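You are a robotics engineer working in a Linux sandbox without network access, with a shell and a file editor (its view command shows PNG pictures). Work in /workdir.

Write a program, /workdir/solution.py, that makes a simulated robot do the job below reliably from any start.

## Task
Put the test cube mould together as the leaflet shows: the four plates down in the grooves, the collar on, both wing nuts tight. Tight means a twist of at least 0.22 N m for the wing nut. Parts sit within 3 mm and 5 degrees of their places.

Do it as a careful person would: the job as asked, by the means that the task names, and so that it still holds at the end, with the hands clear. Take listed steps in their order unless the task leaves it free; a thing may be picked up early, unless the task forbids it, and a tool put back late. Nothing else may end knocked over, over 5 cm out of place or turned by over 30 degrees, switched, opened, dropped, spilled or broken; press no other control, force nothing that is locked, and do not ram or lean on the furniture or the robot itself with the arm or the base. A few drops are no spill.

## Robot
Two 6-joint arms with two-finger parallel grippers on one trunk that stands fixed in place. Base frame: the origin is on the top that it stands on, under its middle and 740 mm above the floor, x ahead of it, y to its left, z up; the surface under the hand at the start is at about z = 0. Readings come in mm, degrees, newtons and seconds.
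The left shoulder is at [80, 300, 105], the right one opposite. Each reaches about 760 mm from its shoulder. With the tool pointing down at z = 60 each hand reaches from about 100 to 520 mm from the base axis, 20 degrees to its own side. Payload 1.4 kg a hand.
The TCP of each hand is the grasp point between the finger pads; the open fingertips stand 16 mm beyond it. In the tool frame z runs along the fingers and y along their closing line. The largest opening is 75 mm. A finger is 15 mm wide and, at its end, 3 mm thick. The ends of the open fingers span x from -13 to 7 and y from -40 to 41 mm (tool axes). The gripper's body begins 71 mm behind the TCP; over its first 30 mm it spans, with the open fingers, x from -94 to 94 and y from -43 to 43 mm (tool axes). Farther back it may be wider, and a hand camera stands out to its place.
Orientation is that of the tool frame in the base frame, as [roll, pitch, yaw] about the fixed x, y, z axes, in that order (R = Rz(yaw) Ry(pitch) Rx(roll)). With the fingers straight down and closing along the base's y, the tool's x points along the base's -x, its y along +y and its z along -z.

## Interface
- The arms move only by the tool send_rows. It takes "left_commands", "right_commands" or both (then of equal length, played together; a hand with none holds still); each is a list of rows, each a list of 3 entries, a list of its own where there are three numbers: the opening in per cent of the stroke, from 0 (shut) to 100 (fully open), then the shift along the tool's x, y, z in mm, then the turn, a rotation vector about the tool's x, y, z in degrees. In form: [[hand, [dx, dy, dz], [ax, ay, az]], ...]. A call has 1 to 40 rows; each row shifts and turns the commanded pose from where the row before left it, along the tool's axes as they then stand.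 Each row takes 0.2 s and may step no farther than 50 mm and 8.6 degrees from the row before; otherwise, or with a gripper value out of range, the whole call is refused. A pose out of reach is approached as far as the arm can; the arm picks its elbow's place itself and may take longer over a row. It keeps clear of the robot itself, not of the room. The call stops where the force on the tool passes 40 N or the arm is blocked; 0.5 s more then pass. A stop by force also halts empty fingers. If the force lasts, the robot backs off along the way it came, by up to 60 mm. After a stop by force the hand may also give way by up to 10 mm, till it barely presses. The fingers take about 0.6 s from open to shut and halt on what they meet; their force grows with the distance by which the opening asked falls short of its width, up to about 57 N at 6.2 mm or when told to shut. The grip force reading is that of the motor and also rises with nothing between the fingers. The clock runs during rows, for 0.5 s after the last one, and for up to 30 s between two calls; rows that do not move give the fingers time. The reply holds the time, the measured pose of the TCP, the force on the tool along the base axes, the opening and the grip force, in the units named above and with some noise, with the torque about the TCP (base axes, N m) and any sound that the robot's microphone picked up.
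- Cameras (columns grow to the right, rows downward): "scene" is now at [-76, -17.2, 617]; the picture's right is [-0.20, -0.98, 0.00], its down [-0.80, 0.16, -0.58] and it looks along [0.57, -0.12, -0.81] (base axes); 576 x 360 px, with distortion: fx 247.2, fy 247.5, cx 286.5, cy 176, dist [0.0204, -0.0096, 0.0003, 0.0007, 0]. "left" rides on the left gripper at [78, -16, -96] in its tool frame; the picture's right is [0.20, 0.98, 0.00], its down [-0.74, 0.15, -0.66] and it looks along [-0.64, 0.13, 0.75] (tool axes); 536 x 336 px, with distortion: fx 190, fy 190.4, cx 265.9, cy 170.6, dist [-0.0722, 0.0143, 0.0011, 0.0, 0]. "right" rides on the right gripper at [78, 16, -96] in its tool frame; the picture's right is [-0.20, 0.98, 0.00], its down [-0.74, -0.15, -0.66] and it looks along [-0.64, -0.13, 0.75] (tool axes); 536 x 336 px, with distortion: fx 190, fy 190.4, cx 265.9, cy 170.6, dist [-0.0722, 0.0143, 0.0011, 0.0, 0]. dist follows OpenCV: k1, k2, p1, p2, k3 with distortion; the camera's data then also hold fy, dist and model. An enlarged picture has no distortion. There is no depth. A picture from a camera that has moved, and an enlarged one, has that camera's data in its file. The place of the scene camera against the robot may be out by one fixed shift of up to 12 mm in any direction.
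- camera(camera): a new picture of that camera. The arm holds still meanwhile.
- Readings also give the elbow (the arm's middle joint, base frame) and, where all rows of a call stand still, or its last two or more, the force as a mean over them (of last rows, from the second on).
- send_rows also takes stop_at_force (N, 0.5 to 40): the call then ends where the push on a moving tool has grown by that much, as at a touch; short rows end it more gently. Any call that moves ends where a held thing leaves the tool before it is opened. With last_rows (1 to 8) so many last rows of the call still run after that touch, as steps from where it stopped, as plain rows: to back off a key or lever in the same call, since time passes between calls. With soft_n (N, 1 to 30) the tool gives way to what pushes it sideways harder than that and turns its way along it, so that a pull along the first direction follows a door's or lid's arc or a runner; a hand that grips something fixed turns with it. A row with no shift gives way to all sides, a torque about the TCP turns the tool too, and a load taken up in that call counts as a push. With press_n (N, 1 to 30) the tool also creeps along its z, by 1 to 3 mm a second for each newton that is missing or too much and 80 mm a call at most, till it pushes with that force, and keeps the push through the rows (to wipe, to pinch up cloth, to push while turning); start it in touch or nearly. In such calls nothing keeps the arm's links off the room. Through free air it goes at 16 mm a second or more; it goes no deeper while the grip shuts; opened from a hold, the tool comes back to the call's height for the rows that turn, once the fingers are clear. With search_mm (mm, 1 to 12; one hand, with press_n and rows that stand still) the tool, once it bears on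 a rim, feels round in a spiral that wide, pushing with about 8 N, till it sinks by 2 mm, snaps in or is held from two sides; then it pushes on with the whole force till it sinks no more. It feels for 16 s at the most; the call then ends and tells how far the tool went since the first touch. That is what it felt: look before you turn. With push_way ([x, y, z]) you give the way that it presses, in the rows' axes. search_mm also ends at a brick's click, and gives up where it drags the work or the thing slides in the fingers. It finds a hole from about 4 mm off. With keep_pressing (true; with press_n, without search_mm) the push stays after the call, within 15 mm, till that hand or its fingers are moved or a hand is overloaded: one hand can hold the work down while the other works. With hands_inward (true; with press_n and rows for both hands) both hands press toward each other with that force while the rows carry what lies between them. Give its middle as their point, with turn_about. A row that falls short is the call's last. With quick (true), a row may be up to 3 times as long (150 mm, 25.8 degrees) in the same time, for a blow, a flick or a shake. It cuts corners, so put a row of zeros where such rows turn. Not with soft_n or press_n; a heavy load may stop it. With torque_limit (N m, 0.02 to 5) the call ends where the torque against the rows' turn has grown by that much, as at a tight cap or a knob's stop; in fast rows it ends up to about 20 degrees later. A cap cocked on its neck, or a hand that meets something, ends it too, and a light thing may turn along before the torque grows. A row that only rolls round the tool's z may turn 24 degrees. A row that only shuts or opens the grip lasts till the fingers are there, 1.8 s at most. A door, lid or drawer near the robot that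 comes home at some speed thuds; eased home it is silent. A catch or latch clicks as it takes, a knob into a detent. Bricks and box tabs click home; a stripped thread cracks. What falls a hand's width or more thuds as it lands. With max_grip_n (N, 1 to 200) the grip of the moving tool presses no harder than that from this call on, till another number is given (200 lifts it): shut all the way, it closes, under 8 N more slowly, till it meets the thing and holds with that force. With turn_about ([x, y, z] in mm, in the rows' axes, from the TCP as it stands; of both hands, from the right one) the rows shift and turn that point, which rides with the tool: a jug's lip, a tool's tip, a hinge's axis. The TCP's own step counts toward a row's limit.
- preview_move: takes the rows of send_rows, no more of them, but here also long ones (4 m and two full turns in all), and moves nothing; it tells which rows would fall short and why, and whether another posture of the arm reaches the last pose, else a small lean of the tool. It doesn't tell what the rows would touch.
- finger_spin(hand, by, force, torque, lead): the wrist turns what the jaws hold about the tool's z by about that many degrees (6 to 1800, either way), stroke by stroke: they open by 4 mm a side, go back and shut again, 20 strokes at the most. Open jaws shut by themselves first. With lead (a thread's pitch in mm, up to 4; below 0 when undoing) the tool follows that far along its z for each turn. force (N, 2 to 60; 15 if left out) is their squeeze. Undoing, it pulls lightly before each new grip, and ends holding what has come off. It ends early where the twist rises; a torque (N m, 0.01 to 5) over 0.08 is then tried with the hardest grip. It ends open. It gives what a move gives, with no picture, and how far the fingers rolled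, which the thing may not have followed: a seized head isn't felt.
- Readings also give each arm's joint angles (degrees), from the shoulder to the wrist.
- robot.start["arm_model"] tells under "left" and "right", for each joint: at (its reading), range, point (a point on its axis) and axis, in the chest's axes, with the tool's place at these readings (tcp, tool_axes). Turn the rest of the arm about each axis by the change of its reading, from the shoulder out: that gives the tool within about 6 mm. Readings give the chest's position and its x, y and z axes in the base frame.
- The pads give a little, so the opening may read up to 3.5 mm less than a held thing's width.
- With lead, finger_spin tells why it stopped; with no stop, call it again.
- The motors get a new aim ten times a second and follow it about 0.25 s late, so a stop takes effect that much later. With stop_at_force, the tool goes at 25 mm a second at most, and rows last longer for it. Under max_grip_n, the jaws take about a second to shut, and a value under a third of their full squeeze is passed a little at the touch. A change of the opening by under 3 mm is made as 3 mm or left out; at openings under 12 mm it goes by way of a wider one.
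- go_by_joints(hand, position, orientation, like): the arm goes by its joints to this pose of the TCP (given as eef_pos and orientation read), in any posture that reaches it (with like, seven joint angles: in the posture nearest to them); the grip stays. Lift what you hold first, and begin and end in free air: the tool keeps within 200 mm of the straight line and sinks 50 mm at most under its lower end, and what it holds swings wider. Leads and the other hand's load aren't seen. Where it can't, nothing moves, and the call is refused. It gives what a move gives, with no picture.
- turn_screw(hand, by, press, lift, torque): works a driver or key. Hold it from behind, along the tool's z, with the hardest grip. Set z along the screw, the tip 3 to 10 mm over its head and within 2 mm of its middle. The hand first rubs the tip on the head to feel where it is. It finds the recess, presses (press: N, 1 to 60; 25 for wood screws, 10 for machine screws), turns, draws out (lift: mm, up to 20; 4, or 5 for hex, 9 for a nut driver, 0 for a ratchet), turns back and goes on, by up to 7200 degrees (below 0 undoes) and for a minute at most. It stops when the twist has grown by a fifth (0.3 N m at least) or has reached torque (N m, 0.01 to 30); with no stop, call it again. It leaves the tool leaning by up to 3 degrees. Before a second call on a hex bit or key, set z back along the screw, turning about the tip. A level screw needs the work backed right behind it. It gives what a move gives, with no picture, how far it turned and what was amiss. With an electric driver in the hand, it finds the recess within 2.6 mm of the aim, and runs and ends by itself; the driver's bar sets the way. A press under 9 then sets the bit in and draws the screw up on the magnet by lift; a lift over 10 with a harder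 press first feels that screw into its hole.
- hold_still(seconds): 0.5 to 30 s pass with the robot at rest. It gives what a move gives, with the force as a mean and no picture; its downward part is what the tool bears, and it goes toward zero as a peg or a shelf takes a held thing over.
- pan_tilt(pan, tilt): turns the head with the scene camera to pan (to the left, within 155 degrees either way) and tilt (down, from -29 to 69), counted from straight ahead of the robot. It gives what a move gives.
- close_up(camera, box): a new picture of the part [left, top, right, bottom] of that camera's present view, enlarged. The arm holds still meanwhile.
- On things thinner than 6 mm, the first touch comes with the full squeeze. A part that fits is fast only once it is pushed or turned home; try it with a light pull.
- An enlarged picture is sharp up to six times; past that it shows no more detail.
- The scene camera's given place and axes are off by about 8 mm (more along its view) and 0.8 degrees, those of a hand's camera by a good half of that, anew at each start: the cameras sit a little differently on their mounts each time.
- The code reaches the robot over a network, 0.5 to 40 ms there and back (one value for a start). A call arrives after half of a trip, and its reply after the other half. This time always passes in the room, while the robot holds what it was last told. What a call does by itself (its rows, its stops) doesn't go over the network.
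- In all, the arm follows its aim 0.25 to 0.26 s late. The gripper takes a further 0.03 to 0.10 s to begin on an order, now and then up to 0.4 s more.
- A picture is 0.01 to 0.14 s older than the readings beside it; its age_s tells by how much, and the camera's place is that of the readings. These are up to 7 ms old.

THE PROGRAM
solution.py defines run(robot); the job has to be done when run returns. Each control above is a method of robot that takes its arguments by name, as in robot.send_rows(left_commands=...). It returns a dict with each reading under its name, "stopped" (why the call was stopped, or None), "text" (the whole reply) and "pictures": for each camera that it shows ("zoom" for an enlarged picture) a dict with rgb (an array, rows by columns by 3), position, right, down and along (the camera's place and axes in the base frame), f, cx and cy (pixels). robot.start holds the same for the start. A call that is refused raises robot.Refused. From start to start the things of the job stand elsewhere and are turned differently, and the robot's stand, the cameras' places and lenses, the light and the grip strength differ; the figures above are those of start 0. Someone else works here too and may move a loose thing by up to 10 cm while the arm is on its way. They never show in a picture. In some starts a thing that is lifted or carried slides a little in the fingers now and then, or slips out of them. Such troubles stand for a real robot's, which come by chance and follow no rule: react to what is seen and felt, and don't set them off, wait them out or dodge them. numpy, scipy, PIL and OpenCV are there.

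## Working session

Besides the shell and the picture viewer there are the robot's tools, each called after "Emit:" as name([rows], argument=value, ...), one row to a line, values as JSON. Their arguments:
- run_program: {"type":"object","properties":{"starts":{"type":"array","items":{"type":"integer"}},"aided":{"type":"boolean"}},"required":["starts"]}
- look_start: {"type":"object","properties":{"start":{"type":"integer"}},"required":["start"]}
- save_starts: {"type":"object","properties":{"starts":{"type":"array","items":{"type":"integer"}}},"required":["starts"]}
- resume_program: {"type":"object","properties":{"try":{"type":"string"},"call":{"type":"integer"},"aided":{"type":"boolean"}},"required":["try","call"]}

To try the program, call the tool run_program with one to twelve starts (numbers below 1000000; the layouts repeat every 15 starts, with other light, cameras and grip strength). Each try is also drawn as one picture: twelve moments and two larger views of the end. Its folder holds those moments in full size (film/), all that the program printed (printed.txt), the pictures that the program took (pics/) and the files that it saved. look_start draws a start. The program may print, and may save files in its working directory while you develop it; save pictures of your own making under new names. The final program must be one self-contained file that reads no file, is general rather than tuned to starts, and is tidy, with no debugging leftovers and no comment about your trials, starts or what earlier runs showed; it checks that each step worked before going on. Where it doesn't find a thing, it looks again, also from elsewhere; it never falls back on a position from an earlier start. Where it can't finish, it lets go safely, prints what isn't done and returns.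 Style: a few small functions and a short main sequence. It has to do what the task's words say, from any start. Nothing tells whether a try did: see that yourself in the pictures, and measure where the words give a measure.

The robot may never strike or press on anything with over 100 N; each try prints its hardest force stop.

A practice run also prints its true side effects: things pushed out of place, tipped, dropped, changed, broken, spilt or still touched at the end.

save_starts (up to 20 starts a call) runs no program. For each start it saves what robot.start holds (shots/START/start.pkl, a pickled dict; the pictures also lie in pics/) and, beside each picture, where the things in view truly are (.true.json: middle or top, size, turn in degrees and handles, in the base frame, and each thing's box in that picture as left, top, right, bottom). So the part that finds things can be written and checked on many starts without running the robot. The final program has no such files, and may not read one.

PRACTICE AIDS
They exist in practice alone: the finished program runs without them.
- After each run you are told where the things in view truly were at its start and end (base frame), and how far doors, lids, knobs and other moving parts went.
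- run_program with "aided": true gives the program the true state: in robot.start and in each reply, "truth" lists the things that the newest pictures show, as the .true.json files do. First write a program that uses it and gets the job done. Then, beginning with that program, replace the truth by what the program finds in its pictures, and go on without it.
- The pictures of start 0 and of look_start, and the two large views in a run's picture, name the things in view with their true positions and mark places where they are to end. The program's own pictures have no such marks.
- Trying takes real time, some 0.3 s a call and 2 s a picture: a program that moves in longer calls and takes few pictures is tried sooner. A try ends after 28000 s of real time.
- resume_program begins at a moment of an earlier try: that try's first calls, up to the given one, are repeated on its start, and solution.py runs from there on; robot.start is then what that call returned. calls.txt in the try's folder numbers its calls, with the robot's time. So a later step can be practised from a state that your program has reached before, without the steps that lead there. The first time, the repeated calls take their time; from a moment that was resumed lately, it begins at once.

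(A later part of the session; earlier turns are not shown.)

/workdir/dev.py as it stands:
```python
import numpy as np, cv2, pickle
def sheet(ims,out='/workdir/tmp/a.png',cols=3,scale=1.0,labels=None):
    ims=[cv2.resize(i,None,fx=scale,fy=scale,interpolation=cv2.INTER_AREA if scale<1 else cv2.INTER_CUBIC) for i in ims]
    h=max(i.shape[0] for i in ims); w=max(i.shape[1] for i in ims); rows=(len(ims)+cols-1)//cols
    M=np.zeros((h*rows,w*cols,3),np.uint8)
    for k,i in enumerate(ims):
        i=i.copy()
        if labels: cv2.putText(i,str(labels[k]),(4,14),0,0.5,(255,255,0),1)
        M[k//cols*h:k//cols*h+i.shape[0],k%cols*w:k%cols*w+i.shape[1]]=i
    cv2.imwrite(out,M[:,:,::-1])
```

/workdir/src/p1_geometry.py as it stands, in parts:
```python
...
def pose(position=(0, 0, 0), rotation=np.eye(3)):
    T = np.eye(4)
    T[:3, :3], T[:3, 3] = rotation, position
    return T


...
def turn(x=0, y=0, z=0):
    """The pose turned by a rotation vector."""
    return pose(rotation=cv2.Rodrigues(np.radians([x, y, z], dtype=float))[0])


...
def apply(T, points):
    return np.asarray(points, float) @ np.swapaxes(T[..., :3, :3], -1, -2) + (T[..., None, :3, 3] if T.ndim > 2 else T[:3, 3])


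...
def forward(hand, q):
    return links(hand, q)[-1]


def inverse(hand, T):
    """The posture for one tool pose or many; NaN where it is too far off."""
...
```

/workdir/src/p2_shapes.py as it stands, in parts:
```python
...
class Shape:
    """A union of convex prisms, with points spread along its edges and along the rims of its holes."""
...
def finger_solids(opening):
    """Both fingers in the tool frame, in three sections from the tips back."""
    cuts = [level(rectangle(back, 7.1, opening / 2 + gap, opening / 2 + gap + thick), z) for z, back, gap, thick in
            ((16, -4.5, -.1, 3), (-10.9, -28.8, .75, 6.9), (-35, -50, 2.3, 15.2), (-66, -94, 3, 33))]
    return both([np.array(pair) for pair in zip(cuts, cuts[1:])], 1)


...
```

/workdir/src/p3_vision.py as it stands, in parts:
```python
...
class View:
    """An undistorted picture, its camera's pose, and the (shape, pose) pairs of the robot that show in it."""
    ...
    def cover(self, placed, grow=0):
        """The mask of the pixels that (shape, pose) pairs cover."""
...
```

```bash
cd /workdir && cat > exp/layouts.py <<'EOF'
import json,glob,os
def truth(s):
    th={}
    for k in (s%15,s%15+15,s%15+30,s%15+45):
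      for c in ('scene','left','right'):
        f=f'/workdir/shots/{k}/pics/000_{c}.true.json'
        if os.path.exists(f):
          for t in json.load(open(f))['things']: th[(t['name'],tuple(t['centre']))]=t
    return list(th.values())
EOF
cat > exp/r1.py <<'EOF'
for f in ('src/p1_geometry','exp/layouts'): exec(open(f'/workdir/{f}.py').read())
np.set_printoptions(precision=0,suppress=True,linewidth=200)
import pickle
m=pickle.load(open('shots/0/start.pkl','rb'))['arm_model']['left']
print([j['range'] for j in m['joints']] if 'joints' in m else m)
def need(h,p):
    az=np.degrees(np.arctan2(p[1]-300*MIRROR[h],p[0]-60)); out=[]
    for yaw in (0,90,180):
        for t in range(0,60):
            T=pose(p)@turn(z=az)@turn(y=-t)@turn(z=yaw)@turn(y=180); q=inverse(h,T)
            if q[3]<=88: break
        out.append(t)
    return out
for s in range(15):
    th=truth(s); b=[t for t in th if t['name']=='mould base'][0]; B=pose(b['centre'][:2]+[0])@turn(z=b['yaw'])
    o=[]
    for x in (-120,0,120):
        p=apply(B,(x,0,108)); d={h:norm(p[:2]-(60,300*MIRROR[h])) for h in MIRROR}; h=min(d,key=d.get)
        o.append(f"{h[0]} {d[h]:.0f}/{max(d.values()):.0f} {need(h,p)}")
    print(s,b['centre'][:2],b['yaw'],o,[ (t['name'][:4],t['centre'][:2]) for t in th if t['name']=='wing nut'])
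EOF
python3 - < exp/r1.py
```

```text
{'at': [0.27, 24.64, 0.0, 75.81, 79.1, 89.45, 0.85], 'range': [[-148.0, 173.0], [-88.0, 118.0], [0.0, 0.0], [2.0, 175.0], [-88.0, 88.0], [2.0, 178.0], [-118.0, 118.0]], 'point': [[60.0, 300.0, -40.9], [80.0, 299.9, 0.0], [80.0, 299.9, 0.0], [190.1, 299.4, 240.0], [441.9, 298.1, 254.5], [482.0, 298.0, 180.9], [442.8, 297.8, 145.2]], 'axis': [[0.0, 0.0, -1.0], [0.0048, 1.0, 0.0], [0.0, 0.0, 0.0], [0.0048, 1.0, 0.0], [0.0048, 1.0, 0.0], [1.0, -0.0048, 0.0078], [-0.0078, 0.0096, 0.9999]], 'slides': [False, False, False, False, False, False, False], 'tcp': [399.8, 296.1, 13.9], 'tool_axes': [[-0.9999, -0.01, -0.0077], [-0.0099, 0.9999, -0.0096], [0.0078, -0.0096, -0.9999]]}
0 [312.0, 25.0] 99.0 ['r 341/478 [0, 0, 0]', 'l 373/411 [0, 0, 0]', 'l 281/501 [0, 0, 0]'] [('wing', [122.0, 212.0]), ('wing', [501.0, 101.0])]
1 [350.0, 245.0] 172.0 ['l 415/668 [2, 0, 0]', 'l 295/617 [0, 0, 0]', 'l 175/587 [0, 0, 0]'] [('wing', [491.0, 385.0]), ('wing', [437.0, 435.0])]
2 [282.0, 14.0] 147.0 ['r 407/477 [1, 0, 0]', 'l 362/385 [0, 0, 0]', 'l 252/398 [0, 0, 0]'] [('wing', [266.0, 360.0]), ('wing', [294.0, 213.0])]
3 [166.0, 89.0] -100.0 ['l 157/523 [0, 0, 0]', 'l 236/403 [0, 0, 0]', 'r 284/340 [0, 0, 0]'] [('wing', [351.0, 257.0]), ('wing', [196.0, 326.0])]
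4 [214.0, 20.0] -86.0 ['l 217/463 [0, 0, 0]', 'l 320/355 [0, 0, 0]', 'r 258/431 [0, 0, 0]'] [('wing', [413.0, 43.0]), ('wing', [353.0, 200.0])]
5 [267.0, 290.0] -93.0 ['l 240/741 [0, 0, 0]', 'l 207/625 [0, 0, 0]', 'l 239/511 [0, 0, 0]'] [('wing', [410.0, 378.0])]
6 [340.0, -79.0] 117.0 ['r 353/590 [0, 0, 0]', 'r 357/471 [0, 0, 0]', 'l 353/398 [0, 0, 0]'] [('wing', [221.0, 66.0]), ('wing', [354.0, 126.0])]
7 [380.0, -42.0] -27.0 ['l 358/378 [0, 0, 0]', 'r 411/468 [1, 0, 0]', 'r 473/583 [12, 4, 0]'] [('wing', [418.0, 273.0]), ('wing', [385.0, 115.0])]
8 [337.0, 234.0] 76.0 ['l 308/486 [0, 0, 0]', 'l 285/602 [0, 0, 0]', 'l 310/719 [0, 0, 0]'] [('wing', [149.0, 304.0])]
9 [268.0, -175.0] 13.0 ['r 134/510 [0, 0, 0]', 'r 243/519 [0, 0, 0]', 'r 359/553 [0, 0, 0]'] [('wing', [231.0, -46.0]), ('wing', [90.0, 74.0])]
10 [279.0, 200.0] 150.0 ['l 360/546 [0, 0, 0]', 'l 241/546 [0, 0, 0]', 'l 122/572 [0, 0, 5]'] [('wing', [337.0, 417.0]), ('wing', [316.0, 491.0])]
11 [369.0, 36.0] 173.0 ['l 511/535 [19, 10, 3]', 'l 406/456 [1, 0, 0]', 'l 313/399 [0, 0, 0]'] [('wing', [408.0, 346.0]), ('wing', [223.0, 360.0])]
12 [243.0, -132.0] 174.0 ['r 340/538 [0, 0, 0]', 'r 248/469 [0, 0, 0]', 'r 191/424 [0, 0, 0]'] [('wing', [246.0, 236.0]), ('wing', [401.0, 8.0])]
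13 [208.0, -39.0] -45.0 ['l 262/352 [0, 0, 0]', 'r 300/370 [0, 0, 0]', 'r 292/484 [0, 0, 0]'] [('wing', [382.0, 296.0]), ('wing', [414.0, 162.0])]
14 [258.0, -81.0] 3.0 ['r 227/395 [0, 0, 0]', 'r 295/429 [0, 0, 0]', 'r 390/491 [0, 0, 0]'] [('wing', [179.0, 198.0]), ('wing', [419.0, 174.0])]
```

```bash
cd /workdir
cat > exp/v1.py <<'EOF'
from dev import *
ims=[];lab=[]
for s in (8,6):
    L=pickle.load(open(f'runs/007_start{s}/log.pkl','rb'))
    for l in L:
        if l['tag']=='survey': ims.append(l['pic']['rgb']); lab.append(f"{s} {l['hand']} {l['r'][l['hand']+'_joint angles'][0]}")
sheet(ims,labels=lab)
EOF
python3 - < exp/v1.py
```

```text
(no output)
```

View /workdir/tmp/a.png

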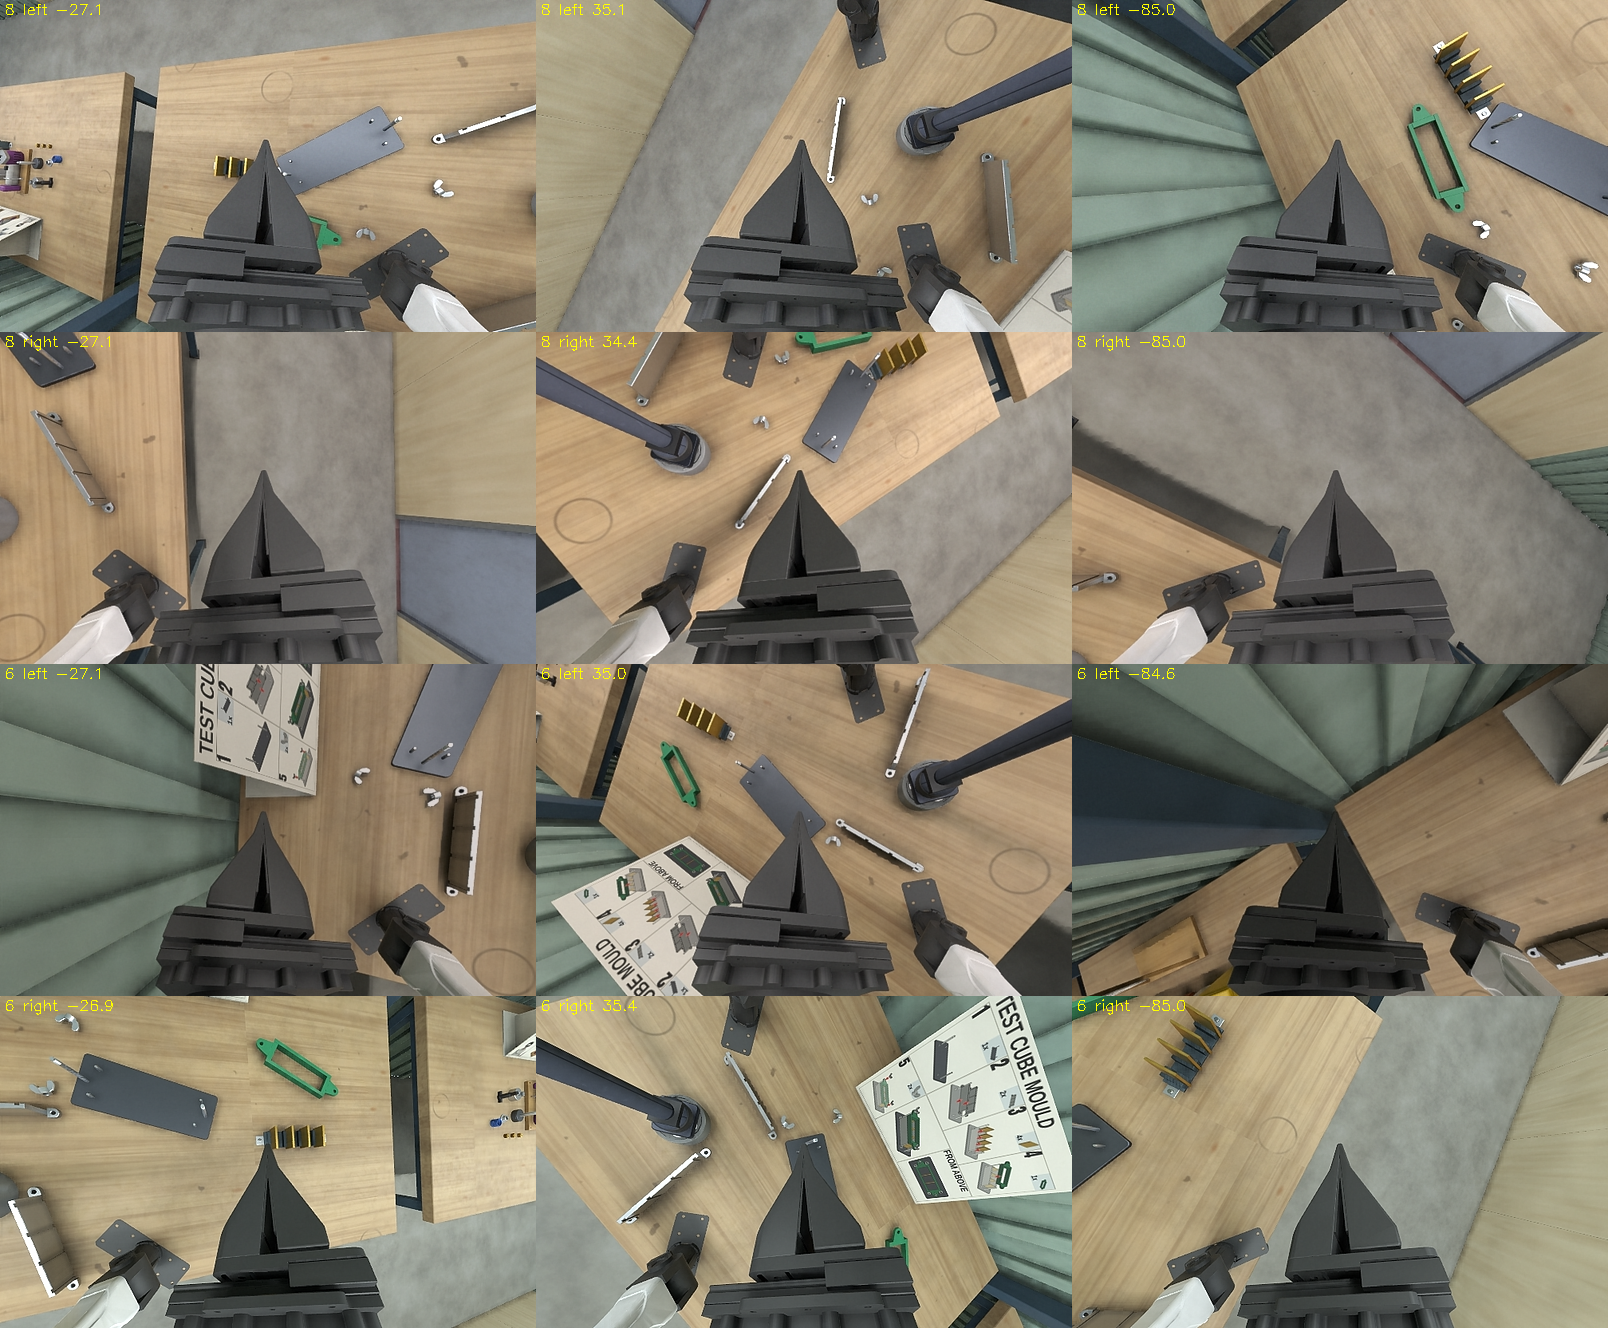

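```bash
cd /workdir
cat > exp/c1.py <<'EOF'
from dev import *
for f in ('src/p1_geometry','src/p2_shapes','src/p3_vision','exp/layouts'): exec(open(f'/workdir/{f}.py').read())
np.set_printoptions(precision=2,suppress=True,linewidth=200)
ims=[]
for s in (1,2,3,5,6,8,9,10,11,12,13,14):
    L=pickle.load(open(f'runs/007_start{s}/log.pkl','rb')); th=truth(s); lf=[t for t in th if t['name']=='leaflet'][0]
    T=pose(lf['centre'][:2]+[0])@turn(z=lf['yaw']); o=[]
    for l in L:
        if l['tag']!='survey': continue
        p=l['pic']; h=l['hand']; q=np.delete(np.array(l['r'][h+'_joint angles']),2); Tt=forward(h,q)
        v=View(p,pose(p['position'],np.c_[p['right'],p['down'],p['along']]),[(Shape(finger_solids(0)+[PALM],spacing=99),Tt)])
        hid=v.cover(v.own,14); m=cv2.erode(np.uint8(v.cover([(LEAFLET_SHAPE,T)])),np.ones((25,25)))>0; m&=~hid
        light, warm, green = np.moveaxis(v.tone, 2, 0)
        woody = (warm > .4) & (warm < 1.2) & (np.abs(green) < .25) & (light > 4); wood=np.median(v.tone[woody],0)
        if m.sum()>1500:
            t=v.tone[m]; t=t[t[:,0]>np.median(t[:,0])]; o.append(np.median(t,0)-wood)
    print(s,lf['yaw'],wood,*o)
EOF
python3 - < exp/c1.py
```

```text
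1 -86.0 [5.04 0.47 0.13] [ 0.44 -0.37 -0.05] [ 0.41 -0.35 -0.04] [ 0.41 -0.36 -0.04] [ 0.4  -0.36 -0.04]
2 -87.0 [5.18 0.52 0.09] [ 0.43 -0.4  -0.04] [ 0.4  -0.38 -0.04] [ 0.38 -0.38 -0.04] [ 0.37 -0.43 -0.03]
3 -89.0 [5.08 0.48 0.11] [ 0.44 -0.4  -0.06] [ 0.37 -0.44 -0.1 ] [ 0.38 -0.35 -0.05] [ 0.39 -0.35 -0.05]
5 -91.0 [4.91 0.61 0.11] [ 0.44 -0.37 -0.04] [ 0.39 -0.35 -0.05] [ 0.42 -0.36 -0.04]
6 -44.0 [5.09 0.42 0.13] [ 0.37 -0.32 -0.04] [ 0.36 -0.33 -0.04] [ 0.48 -0.4  -0.07]
8 47.0 [5.07 0.49 0.07] [ 0.36 -0.37 -0.05]
9 -91.0 [4.92 0.52 0.1 ] [ 0.43 -0.35 -0.04] [ 0.42 -0.36 -0.04] [ 0.41 -0.35 -0.04]
10 -83.0 [5.12 0.52 0.1 ] [ 0.44 -0.39 -0.02] [ 0.39 -0.43 -0.03] [ 0.39 -0.44 -0.03] [ 0.39 -0.35 -0.04]
11 -88.0 [5.08 0.55 0.11] [ 0.45 -0.36 -0.04] [ 0.41 -0.35 -0.04] [ 0.42 -0.37 -0.05] [ 0.39 -0.39 -0.01]
12 -81.0 [5.24 0.5  0.11] [ 0.45 -0.36 -0.04] [ 0.41 -0.36 -0.04] [ 0.39 -0.38 -0.04] [ 0.39 -0.39 -0.03]
13 -100.0 [5.07 0.53 0.1 ] [ 0.43 -0.36 -0.04] [ 0.41 -0.35 -0.04] [ 0.4  -0.36 -0.04] [ 0.41 -0.35 -0.04]
14 -81.0 [5.   0.48 0.1 ] [ 0.5  -0.39 -0.05] [ 0.47 -0.39 -0.05] [ 0.42 -0.36 -0.05] [ 0.4  -0.35 -0.04]
```

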